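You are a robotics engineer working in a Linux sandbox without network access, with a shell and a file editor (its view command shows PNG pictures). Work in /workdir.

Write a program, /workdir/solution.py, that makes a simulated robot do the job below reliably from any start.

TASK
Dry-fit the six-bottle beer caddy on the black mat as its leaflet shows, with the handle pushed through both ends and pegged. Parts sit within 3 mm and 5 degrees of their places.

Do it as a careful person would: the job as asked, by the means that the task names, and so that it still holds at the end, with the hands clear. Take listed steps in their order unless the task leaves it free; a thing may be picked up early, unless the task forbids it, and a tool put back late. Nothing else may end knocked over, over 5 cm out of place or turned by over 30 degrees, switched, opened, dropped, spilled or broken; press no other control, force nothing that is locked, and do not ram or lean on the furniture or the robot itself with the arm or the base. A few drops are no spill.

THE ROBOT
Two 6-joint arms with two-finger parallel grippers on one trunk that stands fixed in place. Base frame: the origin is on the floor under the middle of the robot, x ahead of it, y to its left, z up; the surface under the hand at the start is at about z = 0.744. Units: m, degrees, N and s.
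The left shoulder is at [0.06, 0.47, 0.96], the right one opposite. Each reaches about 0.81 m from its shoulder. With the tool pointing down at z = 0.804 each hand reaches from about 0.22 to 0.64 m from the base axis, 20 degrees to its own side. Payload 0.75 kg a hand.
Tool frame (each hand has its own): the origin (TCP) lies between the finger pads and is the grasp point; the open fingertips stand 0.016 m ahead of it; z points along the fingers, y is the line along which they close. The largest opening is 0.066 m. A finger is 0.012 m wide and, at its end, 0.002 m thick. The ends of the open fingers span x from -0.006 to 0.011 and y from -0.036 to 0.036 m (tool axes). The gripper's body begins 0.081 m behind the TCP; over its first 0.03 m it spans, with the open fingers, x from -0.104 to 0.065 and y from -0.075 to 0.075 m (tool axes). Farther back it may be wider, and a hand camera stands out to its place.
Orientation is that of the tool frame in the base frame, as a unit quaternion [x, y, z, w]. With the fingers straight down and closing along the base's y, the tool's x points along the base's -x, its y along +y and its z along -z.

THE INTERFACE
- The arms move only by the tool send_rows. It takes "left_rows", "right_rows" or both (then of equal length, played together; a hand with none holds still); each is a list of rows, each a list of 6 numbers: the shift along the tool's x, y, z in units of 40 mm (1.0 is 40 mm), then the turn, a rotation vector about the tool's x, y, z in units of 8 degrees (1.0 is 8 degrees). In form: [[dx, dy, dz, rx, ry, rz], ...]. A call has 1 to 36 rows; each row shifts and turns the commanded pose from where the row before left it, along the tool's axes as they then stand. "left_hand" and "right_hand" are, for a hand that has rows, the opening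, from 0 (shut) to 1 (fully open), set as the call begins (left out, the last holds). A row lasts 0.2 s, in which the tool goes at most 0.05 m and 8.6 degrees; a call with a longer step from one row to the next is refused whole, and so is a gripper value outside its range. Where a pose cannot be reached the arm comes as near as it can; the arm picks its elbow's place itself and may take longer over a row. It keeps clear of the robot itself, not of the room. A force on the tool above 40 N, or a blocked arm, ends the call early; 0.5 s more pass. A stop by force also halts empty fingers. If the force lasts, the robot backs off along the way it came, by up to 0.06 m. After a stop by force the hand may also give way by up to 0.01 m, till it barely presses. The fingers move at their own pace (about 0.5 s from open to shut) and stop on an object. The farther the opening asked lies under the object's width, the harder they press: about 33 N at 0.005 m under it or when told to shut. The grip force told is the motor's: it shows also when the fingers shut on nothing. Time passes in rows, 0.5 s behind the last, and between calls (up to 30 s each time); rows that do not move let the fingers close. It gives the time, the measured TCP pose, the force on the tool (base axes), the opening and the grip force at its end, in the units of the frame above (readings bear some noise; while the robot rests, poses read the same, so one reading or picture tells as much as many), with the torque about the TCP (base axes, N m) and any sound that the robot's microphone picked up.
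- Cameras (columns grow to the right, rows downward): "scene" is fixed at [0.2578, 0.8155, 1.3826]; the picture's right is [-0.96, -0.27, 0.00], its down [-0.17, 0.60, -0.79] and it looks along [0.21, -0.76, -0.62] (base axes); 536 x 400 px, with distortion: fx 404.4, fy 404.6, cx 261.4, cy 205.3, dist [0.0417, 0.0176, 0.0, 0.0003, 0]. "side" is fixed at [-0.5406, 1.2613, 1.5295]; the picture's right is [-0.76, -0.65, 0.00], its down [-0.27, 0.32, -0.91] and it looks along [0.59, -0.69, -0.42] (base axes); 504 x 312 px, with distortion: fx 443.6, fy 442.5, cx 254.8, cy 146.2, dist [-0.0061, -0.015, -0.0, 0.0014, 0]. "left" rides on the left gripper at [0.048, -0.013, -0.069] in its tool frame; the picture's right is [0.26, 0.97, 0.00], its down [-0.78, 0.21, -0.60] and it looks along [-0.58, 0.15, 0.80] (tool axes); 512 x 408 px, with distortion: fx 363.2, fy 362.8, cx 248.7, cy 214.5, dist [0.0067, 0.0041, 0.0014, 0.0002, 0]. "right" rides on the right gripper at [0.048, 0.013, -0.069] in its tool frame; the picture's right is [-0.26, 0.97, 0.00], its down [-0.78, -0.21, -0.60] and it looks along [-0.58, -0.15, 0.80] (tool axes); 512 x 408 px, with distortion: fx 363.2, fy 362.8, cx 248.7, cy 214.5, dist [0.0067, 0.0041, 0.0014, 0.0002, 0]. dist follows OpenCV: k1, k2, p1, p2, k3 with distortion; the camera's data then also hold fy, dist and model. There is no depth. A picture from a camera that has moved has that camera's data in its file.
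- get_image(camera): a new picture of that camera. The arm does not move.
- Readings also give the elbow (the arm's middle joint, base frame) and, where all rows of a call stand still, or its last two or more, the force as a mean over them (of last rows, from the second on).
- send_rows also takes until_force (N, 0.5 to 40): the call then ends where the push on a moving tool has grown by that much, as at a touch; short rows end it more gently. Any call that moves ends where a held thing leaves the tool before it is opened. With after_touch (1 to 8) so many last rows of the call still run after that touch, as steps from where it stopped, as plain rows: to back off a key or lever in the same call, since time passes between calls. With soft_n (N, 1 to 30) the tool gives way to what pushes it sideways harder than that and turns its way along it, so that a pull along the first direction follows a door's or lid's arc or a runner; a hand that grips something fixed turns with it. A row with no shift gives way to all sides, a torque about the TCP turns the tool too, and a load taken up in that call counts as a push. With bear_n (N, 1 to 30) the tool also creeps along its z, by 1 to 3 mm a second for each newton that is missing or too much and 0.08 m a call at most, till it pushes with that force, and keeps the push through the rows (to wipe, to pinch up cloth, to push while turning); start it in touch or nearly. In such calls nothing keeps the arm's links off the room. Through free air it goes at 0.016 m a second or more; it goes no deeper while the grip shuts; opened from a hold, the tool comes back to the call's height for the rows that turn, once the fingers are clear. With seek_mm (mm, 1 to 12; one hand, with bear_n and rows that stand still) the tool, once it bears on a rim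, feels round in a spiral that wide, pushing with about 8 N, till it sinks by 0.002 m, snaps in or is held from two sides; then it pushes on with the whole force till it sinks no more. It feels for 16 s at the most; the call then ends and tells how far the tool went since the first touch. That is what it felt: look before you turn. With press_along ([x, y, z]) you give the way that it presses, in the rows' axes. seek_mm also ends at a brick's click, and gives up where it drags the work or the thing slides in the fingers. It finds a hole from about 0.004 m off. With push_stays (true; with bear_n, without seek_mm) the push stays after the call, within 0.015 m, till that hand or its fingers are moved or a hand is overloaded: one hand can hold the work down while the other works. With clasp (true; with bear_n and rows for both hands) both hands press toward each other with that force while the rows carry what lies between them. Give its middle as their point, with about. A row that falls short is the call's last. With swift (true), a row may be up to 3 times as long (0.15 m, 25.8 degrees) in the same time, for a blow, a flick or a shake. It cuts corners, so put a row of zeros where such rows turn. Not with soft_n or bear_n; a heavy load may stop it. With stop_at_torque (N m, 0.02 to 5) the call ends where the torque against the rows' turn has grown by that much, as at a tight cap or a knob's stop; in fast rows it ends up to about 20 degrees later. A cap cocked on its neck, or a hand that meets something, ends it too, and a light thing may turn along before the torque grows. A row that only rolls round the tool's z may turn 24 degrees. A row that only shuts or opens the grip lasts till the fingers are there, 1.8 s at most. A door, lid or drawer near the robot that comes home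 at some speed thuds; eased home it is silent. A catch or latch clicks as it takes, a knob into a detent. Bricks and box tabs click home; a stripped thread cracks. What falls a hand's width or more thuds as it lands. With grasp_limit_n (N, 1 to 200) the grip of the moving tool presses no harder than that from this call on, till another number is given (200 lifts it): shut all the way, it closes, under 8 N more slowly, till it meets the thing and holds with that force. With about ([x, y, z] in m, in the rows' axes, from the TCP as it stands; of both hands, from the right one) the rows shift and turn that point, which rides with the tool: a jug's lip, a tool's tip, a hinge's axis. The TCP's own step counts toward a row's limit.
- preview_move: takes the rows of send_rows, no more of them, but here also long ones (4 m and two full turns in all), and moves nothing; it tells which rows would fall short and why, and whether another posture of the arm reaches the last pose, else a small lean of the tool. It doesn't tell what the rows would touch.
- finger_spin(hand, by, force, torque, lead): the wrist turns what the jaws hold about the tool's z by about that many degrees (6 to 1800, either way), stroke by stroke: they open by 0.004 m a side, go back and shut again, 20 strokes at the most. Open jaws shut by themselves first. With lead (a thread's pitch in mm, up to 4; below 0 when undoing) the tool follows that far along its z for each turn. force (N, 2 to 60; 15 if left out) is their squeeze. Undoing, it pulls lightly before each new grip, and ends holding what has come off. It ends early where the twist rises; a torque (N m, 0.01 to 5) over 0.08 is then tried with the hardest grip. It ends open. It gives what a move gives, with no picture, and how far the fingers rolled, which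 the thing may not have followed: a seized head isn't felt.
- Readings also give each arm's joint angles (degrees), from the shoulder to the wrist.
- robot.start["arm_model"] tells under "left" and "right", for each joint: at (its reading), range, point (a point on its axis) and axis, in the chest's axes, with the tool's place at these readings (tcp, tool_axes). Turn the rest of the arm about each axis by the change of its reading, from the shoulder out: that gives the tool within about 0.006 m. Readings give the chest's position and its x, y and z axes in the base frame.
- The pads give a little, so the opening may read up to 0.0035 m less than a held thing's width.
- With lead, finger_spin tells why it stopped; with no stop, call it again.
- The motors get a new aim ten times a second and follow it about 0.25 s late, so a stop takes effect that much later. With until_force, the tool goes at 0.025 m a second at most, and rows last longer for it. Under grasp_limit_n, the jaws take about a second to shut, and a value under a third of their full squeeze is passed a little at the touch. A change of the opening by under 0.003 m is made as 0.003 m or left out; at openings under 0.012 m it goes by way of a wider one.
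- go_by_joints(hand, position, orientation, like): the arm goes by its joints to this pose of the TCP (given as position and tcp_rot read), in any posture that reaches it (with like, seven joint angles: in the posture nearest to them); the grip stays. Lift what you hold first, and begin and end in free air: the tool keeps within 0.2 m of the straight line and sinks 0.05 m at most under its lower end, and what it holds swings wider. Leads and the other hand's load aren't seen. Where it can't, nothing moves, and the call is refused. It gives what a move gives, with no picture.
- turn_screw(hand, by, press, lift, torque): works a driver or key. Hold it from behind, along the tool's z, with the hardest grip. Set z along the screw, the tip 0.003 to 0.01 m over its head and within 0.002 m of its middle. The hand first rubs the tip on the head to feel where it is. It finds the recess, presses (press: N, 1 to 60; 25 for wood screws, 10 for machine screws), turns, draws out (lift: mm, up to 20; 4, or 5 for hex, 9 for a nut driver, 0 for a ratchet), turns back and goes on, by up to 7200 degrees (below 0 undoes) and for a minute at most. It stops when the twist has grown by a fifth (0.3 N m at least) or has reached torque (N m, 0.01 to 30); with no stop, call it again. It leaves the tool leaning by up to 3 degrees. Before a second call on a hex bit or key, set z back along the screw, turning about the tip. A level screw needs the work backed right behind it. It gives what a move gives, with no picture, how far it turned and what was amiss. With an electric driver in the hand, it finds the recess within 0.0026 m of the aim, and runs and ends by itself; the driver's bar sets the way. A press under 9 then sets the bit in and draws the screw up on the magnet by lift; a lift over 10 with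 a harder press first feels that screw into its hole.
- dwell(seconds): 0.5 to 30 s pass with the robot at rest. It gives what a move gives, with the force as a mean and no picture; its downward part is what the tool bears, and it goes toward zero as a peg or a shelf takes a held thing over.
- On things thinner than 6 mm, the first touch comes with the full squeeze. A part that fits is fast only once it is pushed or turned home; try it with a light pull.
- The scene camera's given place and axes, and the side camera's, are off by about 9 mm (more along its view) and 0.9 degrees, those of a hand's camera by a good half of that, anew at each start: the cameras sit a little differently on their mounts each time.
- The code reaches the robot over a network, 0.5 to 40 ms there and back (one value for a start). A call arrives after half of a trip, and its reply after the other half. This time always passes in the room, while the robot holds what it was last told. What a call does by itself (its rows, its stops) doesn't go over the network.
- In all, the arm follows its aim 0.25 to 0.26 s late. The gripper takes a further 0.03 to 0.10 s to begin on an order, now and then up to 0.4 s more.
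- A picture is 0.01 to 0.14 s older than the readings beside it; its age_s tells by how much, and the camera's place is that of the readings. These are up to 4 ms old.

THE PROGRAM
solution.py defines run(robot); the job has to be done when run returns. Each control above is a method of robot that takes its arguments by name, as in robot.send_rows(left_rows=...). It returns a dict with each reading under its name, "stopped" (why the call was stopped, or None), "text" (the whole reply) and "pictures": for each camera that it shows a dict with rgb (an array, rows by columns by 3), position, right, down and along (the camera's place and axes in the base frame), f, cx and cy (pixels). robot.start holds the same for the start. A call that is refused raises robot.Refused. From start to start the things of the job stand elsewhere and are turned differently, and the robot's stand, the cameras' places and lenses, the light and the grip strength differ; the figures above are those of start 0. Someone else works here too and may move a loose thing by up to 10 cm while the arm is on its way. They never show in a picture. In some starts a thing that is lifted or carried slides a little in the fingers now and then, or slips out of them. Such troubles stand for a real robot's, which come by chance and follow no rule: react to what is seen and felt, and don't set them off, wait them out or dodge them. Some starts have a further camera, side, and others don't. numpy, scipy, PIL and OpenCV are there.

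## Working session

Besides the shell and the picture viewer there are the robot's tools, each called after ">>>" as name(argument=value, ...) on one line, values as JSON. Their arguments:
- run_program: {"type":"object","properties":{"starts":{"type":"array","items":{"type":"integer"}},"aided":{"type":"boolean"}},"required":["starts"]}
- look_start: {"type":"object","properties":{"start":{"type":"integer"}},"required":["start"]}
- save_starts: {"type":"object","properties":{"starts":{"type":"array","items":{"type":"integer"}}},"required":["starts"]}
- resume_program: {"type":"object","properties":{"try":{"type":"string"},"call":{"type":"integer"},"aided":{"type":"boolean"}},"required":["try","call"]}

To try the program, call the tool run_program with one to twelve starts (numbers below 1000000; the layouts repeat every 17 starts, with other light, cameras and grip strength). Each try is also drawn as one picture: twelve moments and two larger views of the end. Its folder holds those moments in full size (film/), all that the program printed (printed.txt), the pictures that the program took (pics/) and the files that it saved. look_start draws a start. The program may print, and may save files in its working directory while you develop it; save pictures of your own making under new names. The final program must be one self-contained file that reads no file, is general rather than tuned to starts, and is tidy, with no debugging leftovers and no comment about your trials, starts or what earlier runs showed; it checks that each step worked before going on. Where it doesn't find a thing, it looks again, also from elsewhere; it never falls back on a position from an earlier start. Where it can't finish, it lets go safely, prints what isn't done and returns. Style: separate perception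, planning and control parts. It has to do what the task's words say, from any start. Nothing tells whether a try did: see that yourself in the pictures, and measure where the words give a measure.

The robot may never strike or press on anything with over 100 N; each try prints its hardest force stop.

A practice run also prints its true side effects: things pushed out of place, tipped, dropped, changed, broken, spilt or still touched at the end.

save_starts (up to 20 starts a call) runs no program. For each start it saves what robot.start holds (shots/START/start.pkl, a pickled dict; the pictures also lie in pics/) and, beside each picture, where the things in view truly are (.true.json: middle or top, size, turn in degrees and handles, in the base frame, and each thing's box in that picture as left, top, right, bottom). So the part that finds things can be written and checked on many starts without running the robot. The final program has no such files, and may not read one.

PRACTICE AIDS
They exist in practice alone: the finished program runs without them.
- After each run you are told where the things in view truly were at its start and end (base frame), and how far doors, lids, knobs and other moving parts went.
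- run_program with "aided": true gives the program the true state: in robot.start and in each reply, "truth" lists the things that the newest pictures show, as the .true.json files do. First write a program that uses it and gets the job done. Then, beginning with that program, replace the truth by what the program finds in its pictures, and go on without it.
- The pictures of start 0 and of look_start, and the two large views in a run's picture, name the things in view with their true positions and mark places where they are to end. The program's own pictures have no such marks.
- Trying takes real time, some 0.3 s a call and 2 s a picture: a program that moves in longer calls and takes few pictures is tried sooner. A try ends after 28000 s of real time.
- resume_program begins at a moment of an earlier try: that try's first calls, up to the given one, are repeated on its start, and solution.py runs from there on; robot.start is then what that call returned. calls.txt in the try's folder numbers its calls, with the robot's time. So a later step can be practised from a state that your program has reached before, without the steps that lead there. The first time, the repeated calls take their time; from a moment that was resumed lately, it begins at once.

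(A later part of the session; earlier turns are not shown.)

```bash
cd /workdir && cat src/e_track.py
```

```text
# ---------------------------------------------------------------- perception: matching edges

class Evidence:
    """How much edge (pixels) of a body a picture should show, and which share of it is there beyond chance.

    Both are given for all edges, and then for those that tell the body's place along each of its axes."""

    def __init__(self, amount=np.zeros(4), found=np.zeros(4)):
        self.amount, self.found = amount, found
        self.support = found / np.maximum(amount, 1e-6)

    def __add__(self, other):
        return Evidence(self.amount + other.amount, self.found + other.found)

    @property
    def margin(self):
        return self.found - 0.25 * self.amount

    @property
    def votes(self):
        """What it adds to the trust in the body."""
        return np.r_[self.margin[0] / 30, (self.found[1:] - 0.15 * self.amount[1:]) / 10]

    @property
    def against(self):
        return self.votes.min() < -0.4


class Sighting:
    """One picture, set against what the world is believed to be."""

    def __init__(self, world, name, picture):
        self.world, self.belief, self.picture, self.name = world, world.belief, picture, name
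        self.camera = world.cameras[name]
        self.rng = np.random.default_rng(0)
        self.play = {body: self.belief.cov[body.slot, body.slot].copy() for body in world.bodies}
        self.evidence, self.refound = {}, []

    def solids(self):
        """What can be seen: (frame, shape, pose) of the bodies and the fingers, and the boxes of the arms."""
        solids = [(body, body.shape, body.pose) for body in self.world.present()]
        screens = [PEEPHOLE.at(body.pose) for body in self.world.present() if body.kind is PANEL]
        for hand in self.world.hands.values():
            solids += [(hand, shape, pose) for shape, pose in hand.fingers()]
            if hand is not self.camera.parent:
                screens.append(hand.boxes())
            else:
                screens += [roots.at(hand.pose @ shift(y=side * hand.opening / 2)) for side, roots in FINGER_ROOTS.items()]
        return solids, Boxes.join(screens)

    def stretches(self, frames, firm=None, spacing=12, margin=3):
        """The visible edges of some frames, with how each error moves their pixels.

        Firm edges are those that the body's own play leaves in place; firm=None takes all."""
        lens, picture, eye = self.camera.lens, self.picture, self.camera.pose
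        picture.set_lens(lens.value)
        solids, screens = self.solids()
        wanted = [k for k, solid in enumerate(solids) if solid[0] in frames]
        seen = Stretches(picture, eye, [solid[1:] for solid in solids], wanted, screens, spacing, margin)
        pull = picture.flow(local(eye, seen.point)) @ eye[:3, :3].T
        pull = np.concatenate([pull, np.cross(seen.point[:, None], pull)], 2)
        flow, own = np.zeros((len(pull), 2, len(self.belief.cov))), self.camera.motion()
        still, axis = np.ones(len(pull), bool), np.ones((len(pull), 4))
        for k in np.unique(seen.owner):
            body, mine = solids[k][0], seen.owner == k
            flow[mine] = pull[mine] @ (body.motion() - own)
            rows = np.einsum("ni,nij->nj", seen.normal[mine], pull[mine]) @ adjoint(body.pose)
            axis[mine, 1:] = unit(rows[:, :3]) ** 2
            if body in self.play and body.root is not body:
                still[mine] = np.sum(rows @ self.play[body] * rows, 1) < 2.0 ** 2
        flow[:, :, lens.slot] = np.dstack([seen.pixel - picture.centre, np.tile(np.eye(2), (len(pull), 1, 1))])
        seen.add(flow=flow, rows=np.einsum("ni,nij->nj", seen.normal, flow), firm=still, axis=axis,
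                 plainness=np.array([solid[1].plainness for solid in solids])[seen.owner],
                 edge=seen.edge + 1000 * seen.owner, owner=np.array([frames.index(solids[k][0]) for k in seen.owner], int))
        if firm is not None:
            seen.keep(still == firm)
        return seen

    def worth(self, seen, trust=1.0):
        """The weight of each stretch: those of one edge share its bias."""
        trust = trust * np.minimum(seen.length / 10, 1) * np.where(seen.crowded(), 0.15, 1)
        _, edge = np.unique(seen.edge, return_inverse=True)
        scale = self.picture.focal[0] / norm(seen.point - self.camera.pose[:3, 3])
        bias = (0.3 if self.name in HANDS else 1.5) ** 2 + (0.2 * MM * scale) ** 2
        return trust / (0.4 ** 2 + bias * np.bincount(edge, trust)[edge] / 2)

    def search(self, frames, firm, start, blur):
        """The correction that lays the edges best on those of the picture; None if there is no need to search."""
        seen = self.stretches(frames, None if firm else firm, spacing=20, margin=-25 if blur > 3 else 0)
        seen.keep(self.rng.permutation(len(seen))[:260])
        leading = seen.firm | (not firm)
        if leading.sum() < 2:
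            return None
        used = np.flatnonzero(np.any(seen.flow != 0, (0, 1)))
        values, vectors = np.linalg.eigh(self.belief.cov[np.ix_(used, used)])
        whiten = vectors[:, values > 1e-14] / np.sqrt(values[values > 1e-14])
        root = self.belief.cov[:, used] @ whiten
        moves, across = seen.flow.reshape(-1, len(root)) @ root, seen.rows[leading] @ root
        squares, modes = np.linalg.eigh(2 * across.T @ across / len(across))
        count = min(np.sum(squares > 1.0), 7)
        if count == 0:
            return None
        sizes, modes = np.sqrt(squares[-count:]), modes.T[-count:]
        now, moves = modes @ whiten.T @ start[used], (modes @ moves.T).astype(np.float32)
        layers = self.picture.edges.layers(seen.normal)
        weights, pixels = (seen.length / np.where(leading, 20, 30)).astype(np.float32), seen.pixel.astype(np.float32)

        def score(steps):
            shifted = pixels + (steps.astype(np.float32) @ moves).reshape(len(steps), -1, 2)
            return self.picture.edges.near(shifted, layers, blur) @ weights - 0.15 * np.sum((steps + now) ** 2, 1)

        width = np.ones(count) * 1.3 if blur > 3 else np.minimum(1.2, 3 / sizes)
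        number = int(np.clip(150 * np.prod(np.maximum(width * sizes / blur, 1)), 600, 20000))
        steps = self.rng.normal(size=(number, count)) * width * self.rng.uniform(0.3, 1.2, (number, 1))
        for jitter in (1.2, 0.8, 0.5, 0.3):
            best = steps[np.argsort(-score(steps))[:50]]
            noise = self.rng.normal(size=(1000, count)) * np.minimum(jitter * blur / sizes, 0.4)
            steps = np.vstack([best, np.repeat(best, 20, 0) + noise])
        return start + root @ (steps[np.argmax(score(steps))] @ modes)

    def solve(self, seen, start, sigma):
        """The correction that fits the stretches to the steps that lie about sigma from them."""
        likely = seen.strength * np.exp(-0.5 * ((seen.offset - seen.moved[:, None]) / sigma) ** 2)
        total = likely.sum(1)
        misses = np.sum(likely * seen.offset, 1) / np.maximum(total, 1e-9)
        seen.add(weight=self.worth(seen, total / (total + 0.08)) / max(sigma, 1) ** 2)
        used, _, gain = self.belief.gain(seen.rows, seen.weight)
        step = gain @ (seen.rows[:, used].T @ (seen.weight * (misses + seen.rows @ start)))
        seen.add(moved=seen.rows @ (step - start))
        return step

    def probe(self, frames, firm=None):
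        """The stretches, with the colour steps that lie across them."""
        seen = self.stretches(frames, firm)
        offset, strength = self.picture.steps(seen.pixel, seen.normal, seen.length, 8)
        seen.add(offset=offset, strength=strength, moved=np.zeros(len(seen)))
        return seen

    @staticmethod
    def weigh(seen, count):
        """The evidence for each of the frames."""
        near = np.abs(seen.offset - seen.moved[:, None])
        hit = np.max(seen.strength * np.exp(-0.5 * (near / 1.0) ** 2), 1, initial=0)
        chance = np.sum(seen.strength * ((near > 2.5) & (near < 8)), 1) * 0.2
        amounts = [seen.axis.T * seen.length * (seen.owner == k) for k in range(count)]
        return [Evidence(amount @ seen.plainness, amount @ (hit - chance)) for amount in amounts]

    def lay(self, frames, firm=None):
        """Fits the frames' edges to the picture, and keeps the result as far as the picture bears it out."""
        saved, step = self.belief.save(), np.zeros(len(self.belief.cov))

        def move_to(new):
            self.belief.restore(saved)
            self.belief.correct(new)
            return new

        searched = False
        for blur in (4, 2.5):
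            found = self.search(frames, firm, step, blur)
            if found is not None:
                step, searched = move_to(found), True
        for sigmas in ((2.5, 2, 1.5), (1.5, 1.1, 0.9)):
            seen, start = self.probe(frames, firm), step
            if len(seen) < 2:
                move_to(0 * step)
                return False
            for sigma in sigmas:
                step = self.solve(seen, start, sigma)
            move_to(step)
        for k, evidence in enumerate(self.weigh(seen, len(frames))):
            doubted = evidence.margin < (np.array([10, 5, 5, 5]) if searched and len(frames) == 1 else -3)
            seen.keep((seen.owner != k) | np.all(seen.axis[:, doubted] < 0.3, 1))
        if len(seen) < 2 or sum(self.weigh(seen, len(frames)), Evidence()).margin[0] < (10 if searched else 0):
            move_to(0 * step)
            return False
        move_to(self.solve(seen, start, 0.8))
        self.belief.cov = self.belief.narrowed(seen.rows, seen.weight)
        return True

    def absorb(self):
        """Takes the picture in. While it matches poorly, other ways to lay the edges are tried."""
        saved, tries = self.belief.save(), []
        for _ in range(3):
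            self.belief.restore(saved)
            self.lay_all()
            total = self.total(self.evidence)
            tries.append((total.margin[0], self.belief.save()))
            if total.support[0] > (0.4 if self.name in HANDS else 0.3):
                return
        self.belief.restore(max(tries, key=lambda each: each[0])[1])
        self.assess()

    def lay_all(self):
        """Lays the edges that stand firmly together, and the loose ones body by body, the plainest first."""
        bodies = self.world.present()
        seen = self.stretches(bodies, spacing=25, margin=-10)
        firm, loose = (np.bincount(seen.owner, seen.length * mask, len(bodies)) for mask in (seen.firm, ~seen.firm))
        groups = [(amount / 2, [body], False) for body, amount in zip(bodies, loose)]
        for root in {body.root: None for body in bodies}:
            family = [k for k, body in enumerate(bodies) if (body.root is root and firm[k] > 0) or body.parent is root]
            groups.append((firm[family].sum(), [bodies[k] for k in family], True))
        for amount, frames, still in sorted(groups, key=lambda group: -group[0]):
            if amount > 10:
                self.lay(frames, still)
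        self.assess()

    def assess(self):
        bodies = self.world.present()
        self.evidence = dict(zip(bodies, self.weigh(self.probe(bodies), len(bodies))))
        to_bench = inv(self.world.bench.pose)
        carried = [body.boxes.grown(1.5 * MM) for body in bodies if isinstance(body.parent, Hand)]
        self.eye, self.screens = to_bench @ self.camera.pose, Boxes.join([self.arms(), *carried]).at(to_bench)

    def arms(self):
        fingers = [shape.boxes.at(pose) for hand in self.world.hands.values() for shape, pose in hand.fingers()]
        return Boxes.join([self.solids()[1], *fingers]).grown(1.5 * MM)

    def total(self, bodies):
        return sum((self.evidence[body] for body in bodies), Evidence())

    def regain(self, body):
        """Looks near its last place for a body that is not there, and for what is fitted to it."""
        frames = self.world.family(body)
        saved, before, overall = self.belief.save(), self.total(frames), self.total(self.evidence)
        body.disturb(*body.play())
        if self.lay(frames) and (body.place is not None or body.parent is not self.world.bench or self.world.overlap(body) < 4 * MM):
            self.assess()
            after = self.total(frames)
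            gain = min(after.margin[0] - max(before.margin[0], 0), self.total(self.evidence).margin[0] - overall.margin[0])
            if after.support[0] > (0.27 if after.votes[1] > 2 else 0.35) and not after.against and gain > 15:
                self.refound.append(body)
                return True
        self.belief.restore(saved)
        self.assess()
        return False

    def slide(self, body):
        """Shifts a long part along its length if the picture shows that it ends elsewhere."""
        clue = Clue(self.picture, self.camera.pose, self.arms(), [each for each in self.world.present() if each is not body])
        steps = frame(place=np.outer(np.arange(-50, 51) * 2 * MM, EX))
        scores = clue.score(Marks(body.shape.edges, body.shape.soft, 1200), body.pose @ steps, 2.5)
        if scores.max() < max(scores[49:52].max(), 0) + 25:
            return
        saved, before = self.belief.save(), self.evidence[body]
        body.value = body.value @ steps[np.argmax(scores)]
        body.disturb(spread((5, 0.5, 0.5), 0.3))
        self.lay([body])
        self.assess()
        after = self.evidence[body]
        if after.support[0] > 0.3 and after.votes[:2].sum() > before.votes[:2].sum() + 1 and not after.against:
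            self.refound.append(body)
        else:
            self.belief.restore(saved)
            self.assess()

    def roll(self, handle):
        """Turns the handle about its length if the picture shows its bores on the other two faces."""
        before, quarter = self.evidence[handle].found[0], frame(rx(90 * DEG))
        handle.relabel(quarter)
        self.assess()
        if self.evidence[handle].found[0] < before + 15:
            handle.relabel(inv(quarter))
            self.assess()

    def regain_parts(self, recent):
        free = [part for part in self.evidence if part.kind and (part.place is None or part.kind in (PANEL, PEG) or part is recent)]
        for part in sorted(free, key=lambda each: self.evidence[each].margin[0]):
            if self.evidence[part].against:
                self.regain(part)
        return self.total(self.evidence).margin[0]

    def review(self, recent=None):
        """Looks again for the parts that can shift, or for the whole caddy, if the picture speaks against them."""
        caddy, saved = self.total(self.world.family(self.world.floor)), self.belief.save()
        margin = self.regain_parts(recent)
        if caddy.margin[0] < 0.08 * caddy.amount[0] - 10:
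            unmoved = self.belief.save()
            self.belief.restore(saved)
            self.assess()
            if not self.regain(self.world.floor) or self.regain_parts(recent) < margin + 30:
                self.belief.restore(unmoved)
                self.assess()
        for body in self.evidence:
            if body.may_slide and (body is recent or body.place is not None):
                self.slide(body)
                if body.kind is HANDLE and body.place is None:
                    self.roll(body)
        for body, evidence in self.evidence.items():
            body.trust = np.full(2, 0.5) if body in self.refound else np.clip(body.trust + evidence.votes[:2], -1, 3)
```

```bash
cd /workdir && cat src/d_belief.py
```

```text
# ---------------------------------------------------------------- perception: what is believed, and how surely

def spread(place, turn):
    """Standard deviations of a small step from those of its shift (mm) and turn (degrees)."""
    return np.r_[np.broadcast_to(place, 3) * MM, np.broadcast_to(turn, 3) * DEG]


class Belief:
    """One Kalman filter over the errors of everything that is estimated."""

    def __init__(self):
        self.cov = np.zeros((0, 0))
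        self.members = []

    def add(self, member, deviations):
        first = len(self.cov)
        self.cov = np.pad(self.cov, (0, len(deviations)))
        slot = slice(first, len(self.cov))
        self.cov[slot, slot] = np.diag(np.square(deviations))
        self.members.append(member)
        return slot

    def correct(self, step):
        for member in self.members:
            member.correct(step[member.slot])

    def save(self):
        return self.cov.copy(), [member.value.copy() for member in self.members]

    def restore(self, saved):
        self.cov = saved[0].copy()
        for member, value in zip(self.members, saved[1]):
            member.value = value.copy()

    def gain(self, rows, weights):
        """The columns that the rows touch, and the matrix that turns their weighted sum into a correction."""
        used = np.flatnonzero(np.any(rows != 0, 0))
        info = (rows[:, used].T * weights) @ rows[:, used]
        return used, info, self.cov[:, used] @ np.linalg.inv(np.eye(len(used)) + info @ self.cov[np.ix_(used, used)])

    def narrowed(self, rows, weights):
        """The covariance after measurements with these rows and weights."""
        used, info, gain = self.gain(rows, weights)
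        cov = self.cov - gain @ info @ self.cov[used]
        return (cov + cov.T) / 2

    def measure(self, rows, misses, deviations):
        weights = 1 / np.square(deviations)
        used, _, gain = self.gain(rows, weights)
        self.correct(gain @ (rows[:, used].T @ (weights * misses)))
        self.cov = self.narrowed(rows, weights)


class Lens:
    """The errors of a camera's focal length (as a share) and of its centre (pixels)."""

    def __init__(self, belief):
        self.value = np.zeros(3)
        self.slot = belief.add(self, [0.008, 2.0, 2.0])

    def correct(self, step):
        self.value = self.value + step


class Frame:
    """Something rigid. Its value is its pose in its parent's axes."""

    def __init__(self, belief, parent, value, deviations):
        self.belief, self.parent, self.value = belief, parent, value
        self.slot = belief.add(self, deviations)

    def correct(self, step):
        self.value = self.value @ twist(step)

    @property
    def pose(self):
        return self.value if self.parent is None else self.parent.pose @ self.value

    def motion(self):
        """How each error moves this frame: rows of shift and turn about the base's origin."""
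        out = np.zeros((6, len(self.belief.cov))) if self.parent is None else self.parent.motion()
        out[:, self.slot] = adjoint(self.pose)
        return out

    def against(self, other, at):
        """How each error moves this frame against another, in the axes of the pose 'at'."""
        return adjoint(inv(at)) @ (self.motion() - other.motion())

    def doubt(self, other, at=None):
        """Standard deviations of this frame's place and turn against another."""
        rows = self.against(other, self.pose if at is None else at)
        return np.sqrt(np.abs(np.sum(rows @ self.belief.cov * rows, 1)))

    def attach(self, parent):
        """From now on this frame moves with another parent."""
        change = np.eye(len(self.belief.cov))
        change[self.slot] = self.against(parent, self.pose)
        self.belief.cov = change @ self.belief.cov @ change.T
        self.parent, self.value = parent, inv(parent.pose) @ self.pose

    def relabel(self, turn):
        """Gives the frame other axes."""
        change = np.eye(len(self.belief.cov))
        change[self.slot, self.slot] = adjoint(inv(turn))
        self.belief.cov, self.value = change @ self.belief.cov @ change.T, self.value @ turn

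    def disturb(self, deviations, at=None):
        """Adds doubt, given in the axes of the pose 'at'."""
        carry = np.eye(6) if at is None else adjoint(inv(self.pose) @ at)
        self.belief.cov[self.slot, self.slot] += carry * np.square(deviations) @ carry.T

    def reset(self, pose, deviations):
        """Forgets what was known: the frame is at about this pose."""
        self.value = inv(self.parent.pose) @ pose
        self.belief.cov[self.slot] = self.belief.cov[:, self.slot] = 0
        self.disturb(deviations)

    def constrain(self, other, at, misses, deviations):
        """Takes in that this frame has to move by the misses against another, where the deviation is finite."""
        known = np.isfinite(deviations)
        self.belief.measure(self.against(other, at)[known], np.asarray(misses)[known], deviations[known])


class Body(Frame):
    """A solid in the scene. A part also has a kind."""

    def __init__(self, belief, parent, value, deviations, shape, kind=None):
        super().__init__(belief, parent, value, deviations)
        self.shape, self.kind = shape, kind
        self.lost = self.sought = False
        self.trust = np.zeros(2)  # how far pictures have lately borne out its pose, and its place along its length; 1 is enough
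        self.place = None  # where it belongs, in the floor's axes, once it is fitted

    @property
    def root(self):
        """The frame with which this one stands or moves."""
        if self.kind is FLOOR or isinstance(self.parent, Hand):
            return self
        return self.parent

    @property
    def boxes(self):
        return self.shape.boxes.at(self.pose)

    @property
    def may_slide(self):
        return self.kind is HANDLE or (self.place is None and self.shape.radius > 0.1)

    @property
    def sureness(self):
        return self.trust.min() if self.may_slide else self.trust[0]

    def confine(self):
        """The joints keep a fitted part near its place."""
        off = local(self.place, self.value[:3, 3]) * [self.kind not in SLIDING, 1, 0]
        self.value = moved(self.value, self.place[:3, :3] @ (np.clip(off, -1.8 * MM, 1.8 * MM) - off))

    def play(self):
        """How a part may have shifted unseen, and the pose in whose axes that is told."""
        if isinstance(self.parent, Hand):
            return spread((6, 1, 6), (2, 6, 2)), self.parent.pose @ frame(place=PAD)
        if self.place is not None and self.kind is not FLOOR:
            return spread((5 if self.kind in SLIDING else 1.5, 1, 3), (2.5, 1, 0.7)), self.pose
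        along = 8 if self.kind is FLOOR else max(200 * self.shape.radius, 8)
        return spread((along, 8, 0.5), (0.3, 0.3, 4)), frame(rz(heading(self.pose)), self.pose[:3, 3])


class Hand(Frame):
    """A tool frame. Its value is a wobble on top of the joints' readings, offsets and give under load."""

    WOBBLE, PLAY = spread(0.7, 0.12), np.array([0.12, 0.15, 0.15, 0.25, 0.25, 0.25]) * DEG

    class Joints:
        def __init__(self, belief, linkage):
            self.belief, self.linkage, self.value = belief, linkage, np.zeros(18)
            self.slot = belief.add(self, np.r_[np.array([0.8, 1.0, 1.2, 2, 2, 2]) * DEG, Hand.PLAY,
                                               np.array([0, 0.1, 0.15, 0.5, 0.5, 0.5]) * DEG])
            self.read = np.zeros(6)

        def correct(self, step):
            self.value = self.value + step

        def mix(self, read):
            return np.hstack([np.eye(6), np.eye(6), np.diag(self.linkage.loads(read))])

        def true(self, read):
            return read + self.mix(read) @ self.value

        def state(self):
            key = (self.read.tobytes(), self.value.tobytes())
            if getattr(self, "key", None) != key:
                q = self.true(self.read)
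                self.key, self.known = key, (q, self.linkage.tool(q), self.linkage.screws(q) @ self.mix(self.read))
            return self.known

        @property
        def pose(self):
            return self.state()[1]

        def motion(self):
            out = np.zeros((6, len(self.belief.cov)))
            out[:, self.slot] = self.state()[2]
            return out

    def __init__(self, belief, name):
        self.name, self.linkage = name, Linkage(name)
        super().__init__(belief, Hand.Joints(belief, self.linkage), np.eye(4), self.WOBBLE)
        self.opening = FULL_OPEN

    @property
    def q(self):
        """The joint angles that the arm truly has."""
        return self.parent.state()[0]

    def reading_for(self, q):
        """What the joints read when the tool is truly where the angles q put it."""
        q = self.linkage.joints(self.linkage.tool(q) @ inv(self.value))
        return q - (self.parent.true(q) - q)

    def follow(self, reply):
        """Takes in a reading; the tool's pose tells the joint angles more finely than they are given."""
        read = np.delete(reply[self.name + "_joint angles"], 2) * DEG
        tool = self.linkage.tool(read)
        told = frame(Rotation.from_quat(reply[self.name + "_tcp_rot"]).as_matrix(), reply[self.name + "_position"])
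        rows = np.vstack([adjoint(inv(tool)) @ self.linkage.screws(read) / spread(0.06, 0.035)[:, None], np.eye(6) / (0.03 * DEG)])
        read = read + np.linalg.lstsq(rows, np.r_[gap(tool, told) / spread(0.06, 0.035), np.zeros(6)], rcond=None)[0]
        self.opening = max(reply[self.name + "_gripper_width"], 0)
        self.move(read)

    def move(self, read):
        """The farther the arm moves, the less its old wobble tells."""
        kept = np.exp(-max(norm(read - self.parent.read) - 0.15 * DEG, 0) / 0.6)
        self.parent.read = read
        play = np.arange(6, 12) + self.parent.slot.start
        index, cov = np.r_[play, self.slot], self.belief.cov
        cov[index] *= kept
        cov[:, index] *= kept
        cov[index, index] += (1 - kept ** 2) * np.r_[self.PLAY, self.WOBBLE] ** 2
        self.parent.value[6:12] *= kept
        self.value = blend(np.eye(4), self.value, kept)

    def boxes(self):
        return Boxes.join([self.linkage.hand(self.opening).at(self.pose), self.linkage.links(self.q)])

    def fingers(self):
        return [(shape, self.pose @ shift(y=side * self.opening / 2)) for side, shape in FINGERS.items()]


class Camera(Frame):
    def __init__(self, belief, parent, value):
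        super().__init__(belief, parent, value, spread((6, 6, 10), 0.7) if parent is None else spread((3, 3, 8), 0.55))
        self.lens = Lens(belief)


class World:
    """The robot, the bench and the parts, as far as they are known."""

    def __init__(self, start):
        self.belief = Belief()
        self.hands = {name: Hand(self.belief, name) for name in HANDS}
        self.follow(start)
        self.cameras, self.pictures = {}, {name: Picture(data) for name, data in start["pictures"].items()}
        for name, picture in self.pictures.items():
            hand = self.hands.get(name)
            self.cameras[name] = Camera(self.belief, hand, inv(hand.pose) @ picture.told if hand else picture.told)
        self.bench, self.bodies, self.searching = None, [], False

    def follow(self, reply):
        for hand in self.hands.values():
            hand.follow(reply)

    def furnish(self, bench):
        """Expects the racks, and the parts in them, on a bench at about this pose."""
        self.bench = Frame(self.belief, None, bench, spread((10, 10, 3), (0.15, 0.15, 1)))
        self.mat = Body(self.belief, self.bench, np.eye(4), spread((5, 5, 0.2), (0.02, 0.02, 2)), MAT)
        self.bodies = [Body(self.belief, self.bench, np.eye(4), spread((1, 1, 0.3), 0.05), shape) for shape in RACKS]
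        self.bodies.append(self.mat)
        for kind, pose, play in RACKED:
            part = Body(self.belief, self.bench, pose, spread(0.3, 0.2), kind.shape, kind)
            part.disturb(spread((*play[:2], 0), (0, 0, play[2])))
            self.bodies.append(part)
        for _ in PEG.places:
            self.bodies.append(Body(self.belief, self.bench, np.eye(4), spread(1, 1), PEG.shape, PEG))
            self.bodies[-1].lost = True
        self.floor = self.parts(FLOOR)[0]
        self.floor.place = np.eye(4)

    def parts(self, kind=None):
        return [body for body in self.bodies if body.kind and kind in (None, body.kind)]

    def fitted(self, kind=None):
        return [part for part in self.parts(kind) if part.place is not None]

    def loose(self, kind=None):
        return [part for part in self.parts(kind) if part.place is None and part.parent is self.bench]

    def lose(self, part):
        part.attach(self.bench)
        part.lost, part.place, part.trust[:] = True, np.eye(4) if part is self.floor else None, 0

    def present(self):
        return [body for body in self.bodies if not body.lost]

    def family(self, body):
        return [each for each in self.present() if body in (each, each.parent)]

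    def held(self, hand):
        return next((body for body in self.bodies if body.parent is hand), None)

    def other(self, hand):
        return next(each for each in self.hands.values() if each is not hand)

    def idle(self):
        return [hand for hand in self.hands.values() if not self.held(hand)]

    def overlap(self, body):
        """How deep a body would stick in the other parts."""
        others = [part.boxes for part in self.present() if part.kind and body not in (part, part.parent) and part is not body.parent]
        return -float(body.boxes.clearance(Boxes.join(others), 0))

    def slack(self, body):
        """How much room a body is given beyond its outline."""
        return 4 * MM if body.kind is PEG and body.parent is self.bench else 0.0
```

```bash
cd /workdir && cat src/i_grip.py
```

```text
# ---------------------------------------------------------------- planning: grips and hand-overs

class Pinch:
    """Grips across one pair of a part's faces, as tool poses in the part's axes. Its twins give further ones."""

    def __init__(self, kind, axis, width, centres, cost=0.0):
        self.width, self.cost = width * MM, cost
        flips, angles = grid([0, np.pi], np.arange(0, 360, 7.5) * DEG)
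        turns = np.roll(np.eye(3), axis - 1, 0) @ rz(flips) @ ry(angles)
        poses = frame(turns, np.array(centres)[:, None] * MM - turns @ PAD).reshape(-1, 4, 4)
        gripper = Linkage("left").hand(self.width + 2 * MM)
        palm = Linkage("left").palm.grown(8 * MM)
        self.poses = poses[Boxes.join([gripper, palm]).at(poses).clearance(kind.shape.boxes, MM) > 0]


def flat(xs, zs):
    return [(x, 0, z) for x in xs for z in zs]


def slat_pinches(kind):
    return [Pinch(kind, 1, 12, flat((0, 18, 55, 75, 97), (0,)) + flat((0, 18, 55, 75), (7,))),
            Pinch(kind, 1, 5.8, [(114, 0, 2), (125, 0, 9)], 0.3), Pinch(kind, 2, 26, flat((0, 50, 95), (0,)), 1)]


PINCHES = {
    FLOOR: [Pinch(FLOOR, 0, 13.6, [(125.2, 0, -3)])],
    PANEL: [Pinch(PANEL, 1, 12, flat((0, 16, 32), (100, 130, 160)) + flat((55,), (60, 90))),
            Pinch(PANEL, 1, 12, flat((0, 14), (190,)), 0.2), Pinch(PANEL, 0, 55, flat((0,), (214,)), 2)],
    LONG: [Pinch(LONG, 1, 6, flat((0, 12, 23, 49, 62, 78, 95), (66, 50)))],
    SHORT: [Pinch(SHORT, 1, 6, flat((0, 20, 40, 57), (61, 48)))],
    PALE: slat_pinches(PALE), RED: slat_pinches(RED),
    RAIL: [Pinch(RAIL, 1, 32, flat((0, 40, 80, 105, 126.5), (0,))),
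           Pinch(RAIL, 2, 11, [(x, y, 0) for x in (0, 50, 90, 125) for y in (0, 8)], 0.3)],
    HANDLE: [Pinch(HANDLE, 1, 18, flat((0, 35, 78, 108, 138), (0,))), Pinch(HANDLE, 2, 18, flat((0, 35, 78, 108, 140), (0,)))],
    PEG: [Pinch(PEG, 1, 15, flat((0,), (7, 13, 19))), Pinch(PEG, 1, 8, flat((0,), (-13,)), 1.5)]}
SPARE = 8 * MM  # how much wider than the part the fingers open, at the least


class Hold:
    """One hand's grip on a part."""

    def __init__(self, hand, grip, width, cost=0.0, fitting=None):
        self.hand, self.grip, self.width, self.cost, self.fitting = hand, grip, width, cost, fitting
        self.pose = None  # of the part when the hand takes it over from the other
        self.twin = None  # the turn of the part's axes that the fitting takes
        self.way = None  # the part's poses from where it is free to where the hand takes it


def width_across(kind, grip):
    """How wide the part is between the fingers of a grip."""
    pinches = PINCHES[kind]
    tips = (kind.twins @ grip @ frame(place=PAD))[:, None]
    apart = [np.min(norm((tips - pinch.poses @ frame(place=PAD))[..., :3, :] * [0, 0.05, 0, 1]).sum(-1)) for pinch in pinches]
    return pinches[int(np.argmin(apart))].width


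def shortfall(value, enough):
    return np.where(value < 0, np.inf, np.clip(1 - value / enough, 0, 1) ** 2)


def strain(kind, poses, grips):
    """The cost of the twist that a part's weight puts on the fingers."""
    tools = poses @ grips
    lever = poses[..., :3, :3] @ kind.centre + poses[..., :3, 3] - tools[..., :3, 3] - tools[..., :3, :3] @ PAD
    torque = np.einsum("...ji,...j->...i", tools[..., :3, :3], np.cross(lever, -kind.weight * EZ))
    return np.sum((torque / [0.04, 0.08, 0.08]) ** 2, -1)


def unsteadiness(q):
    """The straighter the elbow, the less truly the arm follows small steps."""
    return 1 / np.sin(np.maximum(q[..., 2] - 11 * DEG, 5 * DEG) / 2)


class Planner:
    """Chooses how a part gets from where it is into its place."""

    BACK = np.array([12, 30, 55, 85]) * MM
    WAYS = np.array([ry(angle * DEG) @ -EZ for angle in (0, 30, -30, 60, -60)])

    HAND_OVER = 3.0
    GRACE = 1.0 * MM  # by how much the boxes may overlap for a grip that is already taken

    def __init__(self, world, part):
        self.world, self.part, self.kind, self.fittings = world, part, part.kind, []
        self.rng = np.random.default_rng()
        self.expected = 0.0

    @property
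    def begun(self):
        return any(fitting.begun for fitting in self.fittings)

    def space(self, hand, width, others=()):
        return Space(self.world, hand, width + SPARE, ignored=[self.part], others=list(others))

    @staticmethod
    def rate(space, tools, grace=0.0, care=0.0):
        """The cost of rows of tool poses that follow each other."""
        q, clear = space.reach(tools, 12 * MM)
        return (4 * shortfall(clear + grace, 12 * MM) + 3 * shortfall(space.linkage.leeway(q).min(-1), 12 * DEG)
                + care * unsteadiness(q).mean(-1))

    def exits(self, space, tools, grips, grace=0.0):
        """For each tool pose the best straight way of the open fingers off the part, and its cost."""
        steps = frame(place=self.WAYS[:, None] * self.BACK[:, None])
        lines = tools[:, None, None] @ steps
        costs = self.rate(space, np.concatenate([np.broadcast_to(tools[:, None, None], lines[:, :, :1].shape), lines], 2), grace)
        free = space.gripper.at(grips[:, None] @ steps[:, -1]).clearance(self.kind.shape.boxes, 25 * MM)
        costs = 0.5 * costs + 2 * shortfall(free, 25 * MM) + 0.3 * (1 + self.WAYS[:, 2])
        best = np.argmin(costs, 1)
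        return lines[np.arange(len(best)), best], costs[np.arange(len(best)), best]

    def options(self, hand, poses, fitting=None):
        """The cost of each twin of each grip, for a part that goes through the poses to where it rests."""
        out = []
        for pinch in PINCHES[self.kind]:
            space, grips = self.space(hand, pinch.width), self.kind.twins[:, None] @ pinch.poses
            costs = pinch.cost + strain(self.kind, poses[-1], grips) + (fitting.charge(grips) if fitting else 0)
            costs[space.linkage.leeway(space.linkage.joints(poses[-1] @ grips)) < 0] = np.inf
            good = np.isfinite(costs)
            costs[good] += np.where(space.reach((poses[-1] @ grips[good])[:, None], MM)[1] > 0, 0, np.inf)
            good = np.isfinite(costs)
            costs[good] += self.rate(space, poses @ grips[good][:, None], care=fitting.care if fitting else 0)
            good = np.isfinite(costs) & (costs <= costs.min(0) + 0.3)
            costs[good] += self.exits(space, poses[-1] @ grips[good], grips[good])[1]
            out.append(np.where(good, costs, np.inf))
        return np.hstack(out)

    def lift(self):
        """The part's poses from where it is free of its neighbours down to where it rests."""
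        poses = moved(self.part.pose, np.arange(0.025, 0.3, 0.015)[:, None] * EZ)
        others = Boxes.join([body.boxes for body in self.world.present() if body is not self.part])
        free = self.kind.shape.boxes.at(poses).clearance(others, 15 * MM) >= 15 * MM
        return np.array([*poses[np.argmax(free)::-2], self.part.pose])

    def holds(self, hand, costs, fitting=None):
        """The grips that have a finite cost, each with its best twin, by their number."""
        pinches = [(pinch, pose) for pinch in PINCHES[self.kind] for pose in pinch.poses]
        twins = np.argmin(costs, 0)
        return {k: Hold(hand, self.kind.twins[twin] @ pinches[k][1], pinches[k][0].width, costs[twin, k], fitting)
                for k, twin in enumerate(twins) if np.isfinite(costs[twin, k])}

    def best_holds(self, hand, ways):
        """For each grip, the hold in the best of some ways, each of which is the part's poses and a fitting or None."""
        found = {}
        for poses, fitting in ways:
            for k, hold in self.holds(hand, self.options(hand, poses, fitting), fitting).items():
                if k not in found or hold.cost < found[k].cost:
                    found[k], hold.way = hold, poses
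        return found

    def first_holds(self, hand):
        """The holds that can take the part up, or back out of a fitting in which it has stuck."""
        begun = [(fitting.way_to(self.part.pose @ twin), inv(twin)) for fitting in self.fittings for twin in self.kind.twins[:4]]
        ways = [poses @ back for (poses, distance), back in begun if distance < 1]
        return self.best_holds(hand, [(poses, None) for poses in ways or [self.lift()]])

    def last_holds(self, hand):
        return self.best_holds(hand, [(fitting.outline(), fitting) for fitting in self.fittings])

    def present_cost(self, fittings, twins, grace):
        """The least cost of fitting the part as it is held, and the fitting and the twin of the part that have it."""
        hand, grips = self.part.parent, twins @ inv(self.part.value)
        space, best = self.space(hand, width_across(self.kind, grips[0])), (np.inf, None, None)
        for fitting in fittings:
            poses = fitting.outline()
            costs = (fitting.charge(grips) + strain(self.kind, poses[-1], grips) + self.exits(space, poses[-1] @ grips, grips, grace)[1]
                     + self.rate(space, poses @ grips[:, None], grace, fitting.care))
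            best = min(best, (costs.min(), fitting, twins[np.argmin(costs)]), key=lambda each: each[0])
        return best

    def present_hold(self, twins):
        grip = inv(self.part.value)
        hold = Hold(self.part.parent, grip, width_across(self.kind, grip))
        hold.cost, hold.fitting, hold.twin = self.present_cost(self.fittings, twins, self.GRACE)
        return hold

    def few(self, holds, count):
        """Some good holds, of differing sorts."""
        return sorted(holds, key=lambda hold: hold.cost + self.rng.exponential(1.5))[:count]

    def pairs(self, givers, takers):
        """Pairs of holds that leave each other room, with their cost, the cheapest first."""
        found = []
        for taker in takers:
            grips = self.kind.twins[self.rng.permutation(len(self.kind.twins))[:6]] @ taker.grip
            fingers = taker.hand.linkage.hand(taker.width + 2 * SPARE).at(grips)
            for giver in givers:
                room = fingers.clearance(giver.hand.linkage.hand(giver.width + SPARE).at(giver.grip), 30 * MM)
                costs = giver.cost + taker.cost + 3 * shortfall(room - 3 * MM, 27 * MM)
                found += [(cost, giver, Hold(taker.hand, grip, taker.width, taker.cost, taker.fitting))
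                          for cost, grip in zip(costs, grips) if np.isfinite(cost)]
        return sorted(found, key=lambda pair: pair[0])

    def meeting(self, giver, taker):
        """The cost and the part's pose for handing it from one hold to the other."""
        count = 1500
        turns = np.vstack([rz(self.rng.uniform(-np.pi, np.pi, count)) @ rx(self.rng.normal(0, 0.1, count)),
                           Rotation.random(count, self.rng).as_matrix()])
        middle = (giver.grip[:3, 3] + taker.grip[:3, 3]) / 2
        places = self.rng.uniform([0.3, -0.1, 0.93], [0.48, 0.1, 1.15], (len(turns), 3))
        poses = frame(turns, places - turns @ middle)
        ready = taker.grip @ shift(z=-self.BACK[-1])
        qs = [hold.hand.linkage.joints(poses @ grip) for hold, grip in ((giver, giver.grip), (taker, taker.grip), (taker, ready))]
        costs = (2 * shortfall(np.min([giver.hand.linkage.leeway(q) for q in qs], 0) - 4 * DEG, 25 * DEG)
                 + 0.5 * (strain(self.kind, poses, giver.grip) + strain(self.kind, poses, taker.grip))
                 + 0.05 * np.sum((qs[0] - giver.hand.q) ** 2, 1) + 0.05 * np.sum(qs[1][:, 3:] ** 2, 1))
        for k in np.argsort(costs)[:8]:
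            if np.isfinite(costs[k]):
                arms = [Space.arm_of(hold.hand, q[k], hold.width + SPARE, 0) for hold, q in zip((giver, taker), qs)]
                loaded = Space(self.world, giver.hand, load=(self.part, inv(giver.grip)), others=[taker.hand.linkage.links(qs[1][k])])
                taking = self.space(taker.hand, taker.width, [giver.hand.linkage.links(qs[0][k])])
                if min(loaded.clearance(qs[0][k], 0.04), taking.clearance(qs[1][k], 0.04)) >= 0.04:
                    ways = [self.exits(self.space(hold.hand, hold.width, [arm]), (poses[k] @ hold.grip)[None], hold.grip[None])[1][0]
                            for hold, arm in zip((giver, taker), arms[::-1])]
                    if np.isfinite(sum(ways)):
                        return costs[k] + sum(ways) / 2, poses[k]
        return np.inf, None

    def hand_over(self, pairs, tries=12):
        """The cheapest of the first pairs that can meet: its cost and its two holds."""
        best = (np.inf, [])
        for number, (cost, giver, taker) in enumerate(pairs[:8 * tries]):
            if cost + self.HAND_OVER > best[0] or (number >= tries and best[1]):
                break
            more, taker.pose = self.meeting(giver, taker)
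            best = min(best, (cost + more + self.HAND_OVER, [giver, taker]), key=lambda plan: plan[0])
        return best

    def plans_in_place(self):
        """For a part that is already in a joint: its present hold, or else those of the idle hands."""
        self.part.relabel(misfit(self.world, self.part, self.fittings[0].place)[1])
        if isinstance(self.part.parent, Hand):
            holds = [self.present_hold(np.eye(4)[None])]
        else:
            holds = [hold for hand in self.world.idle() for hold in self.last_holds(hand).values()]
        return [(hold.cost, [hold]) for hold in holds]

    def plans_afresh(self):
        hands = self.world.hands.values()
        if isinstance(self.part.parent, Hand):
            present = self.present_hold(self.kind.twins)
            plans = [(present.cost, [present])]
            if present.cost < self.expected + 3:
                return plans
            firsts = {hand: {-1: Hold(hand, present.grip, present.width)} if hand is present.hand else {} for hand in hands}
        else:
            firsts, plans = {hand: self.first_holds(hand) for hand in hands}, []
        lasts = {hand: self.last_holds(hand) for hand in hands}
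        for hand in hands:
            plans += [(first.cost + lasts[hand][k].cost, [first]) for k, first in firsts[hand].items() if k in lasts[hand]]
        for hand in hands:
            other = self.world.other(hand)
            least = sum(min((hold.cost for hold in holds.values()), default=np.inf) for holds in (firsts[hand], lasts[other]))
            if least + self.HAND_OVER < min((cost for cost, _ in plans), default=np.inf):
                plans.append(self.hand_over(self.pairs(self.few(firsts[hand].values(), 10), self.few(lasts[other].values(), 14))))
        if not any(np.isfinite(cost) for cost, _ in plans):
            plans = [self.by_way_of(self.world.other(hand), firsts[hand], lasts[hand]) for hand in hands]
        self.expected = min((hold.cost for each in lasts.values() for hold in each.values()), default=0)
        return plans

    def plan(self, fittings):
        """The holds through which the part passes; the last one fits it. If it is held, the first is the present one."""
        self.fittings = fittings
        plans = self.plans_in_place() if self.begun else self.plans_afresh()
        cost, holds = min(plans, key=lambda plan: plan[0], default=(np.inf, []))
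        if not np.isfinite(cost):
            raise NoWay(f"no way was found to bring the {self.kind.name} into its place")
        return holds

    def resting_place(self):
        """A pose in which the hand can set the part down, rather flat, clear of everything else."""
        hand, shape, count = self.part.parent, self.kind.shape, 4000
        sides = np.array([rx(k * 90 * DEG) for k in range(4)] + [ry(90 * DEG), ry(-90 * DEG)])
        heights = -np.min(sides[:, 2] @ shape.edges[:, 0].T, 1)
        tall = np.abs(sides[:, 2]) @ (shape.high - shape.low)
        side = self.rng.integers(len(sides), size=count)
        places = np.c_[self.rng.uniform([-0.27, -0.4], [0.1, 0.5], (count, 2)), heights[side] + self.rng.choice([1, 5, 13, 23], count) * MM]
        poses = self.world.bench.pose @ frame(rz(self.rng.integers(8, size=count) * 45 * DEG) @ sides[side], places)
        space = Space(self.world, hand, hand.opening + SPARE, (self.part, self.part.value))
        lines = np.array([moved(poses, up * EZ) for up in (0.06, 0.03, 0)]).swapaxes(0, 1) @ inv(self.part.value)
        good = np.flatnonzero(space.reach(lines, MM)[1] > 0)
        if not len(good):
            raise NoWay(f"there is no room to put the {self.kind.name} down")
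        costs = places[:, 2] - heights[side] + tall[side] + 0.02 * norm(poses[:, :3, 3] - self.part.pose[:3, 3])
        return poses[good[np.argmin(costs[good])]]

    def by_way_of(self, helper, firsts, lasts):
        """A plan in which one hand changes its grip while the helper holds the part."""
        costs = np.hstack([pinch.cost + strain(self.kind, np.eye(4), pinch.poses) for pinch in PINCHES[self.kind]])
        middles = self.few(self.holds(helper, costs[None]).values(), 60)
        onward = [(middle, self.hand_over(self.pairs([middle], self.few(lasts.values(), 4)), 1)[0]) for middle in middles[:30] if lasts]
        takers = [Hold(helper, middle.grip, middle.width, cost) for middle, cost in onward if np.isfinite(cost)]
        return self.hand_over(self.pairs(self.few(firsts.values(), 6), takers))
```

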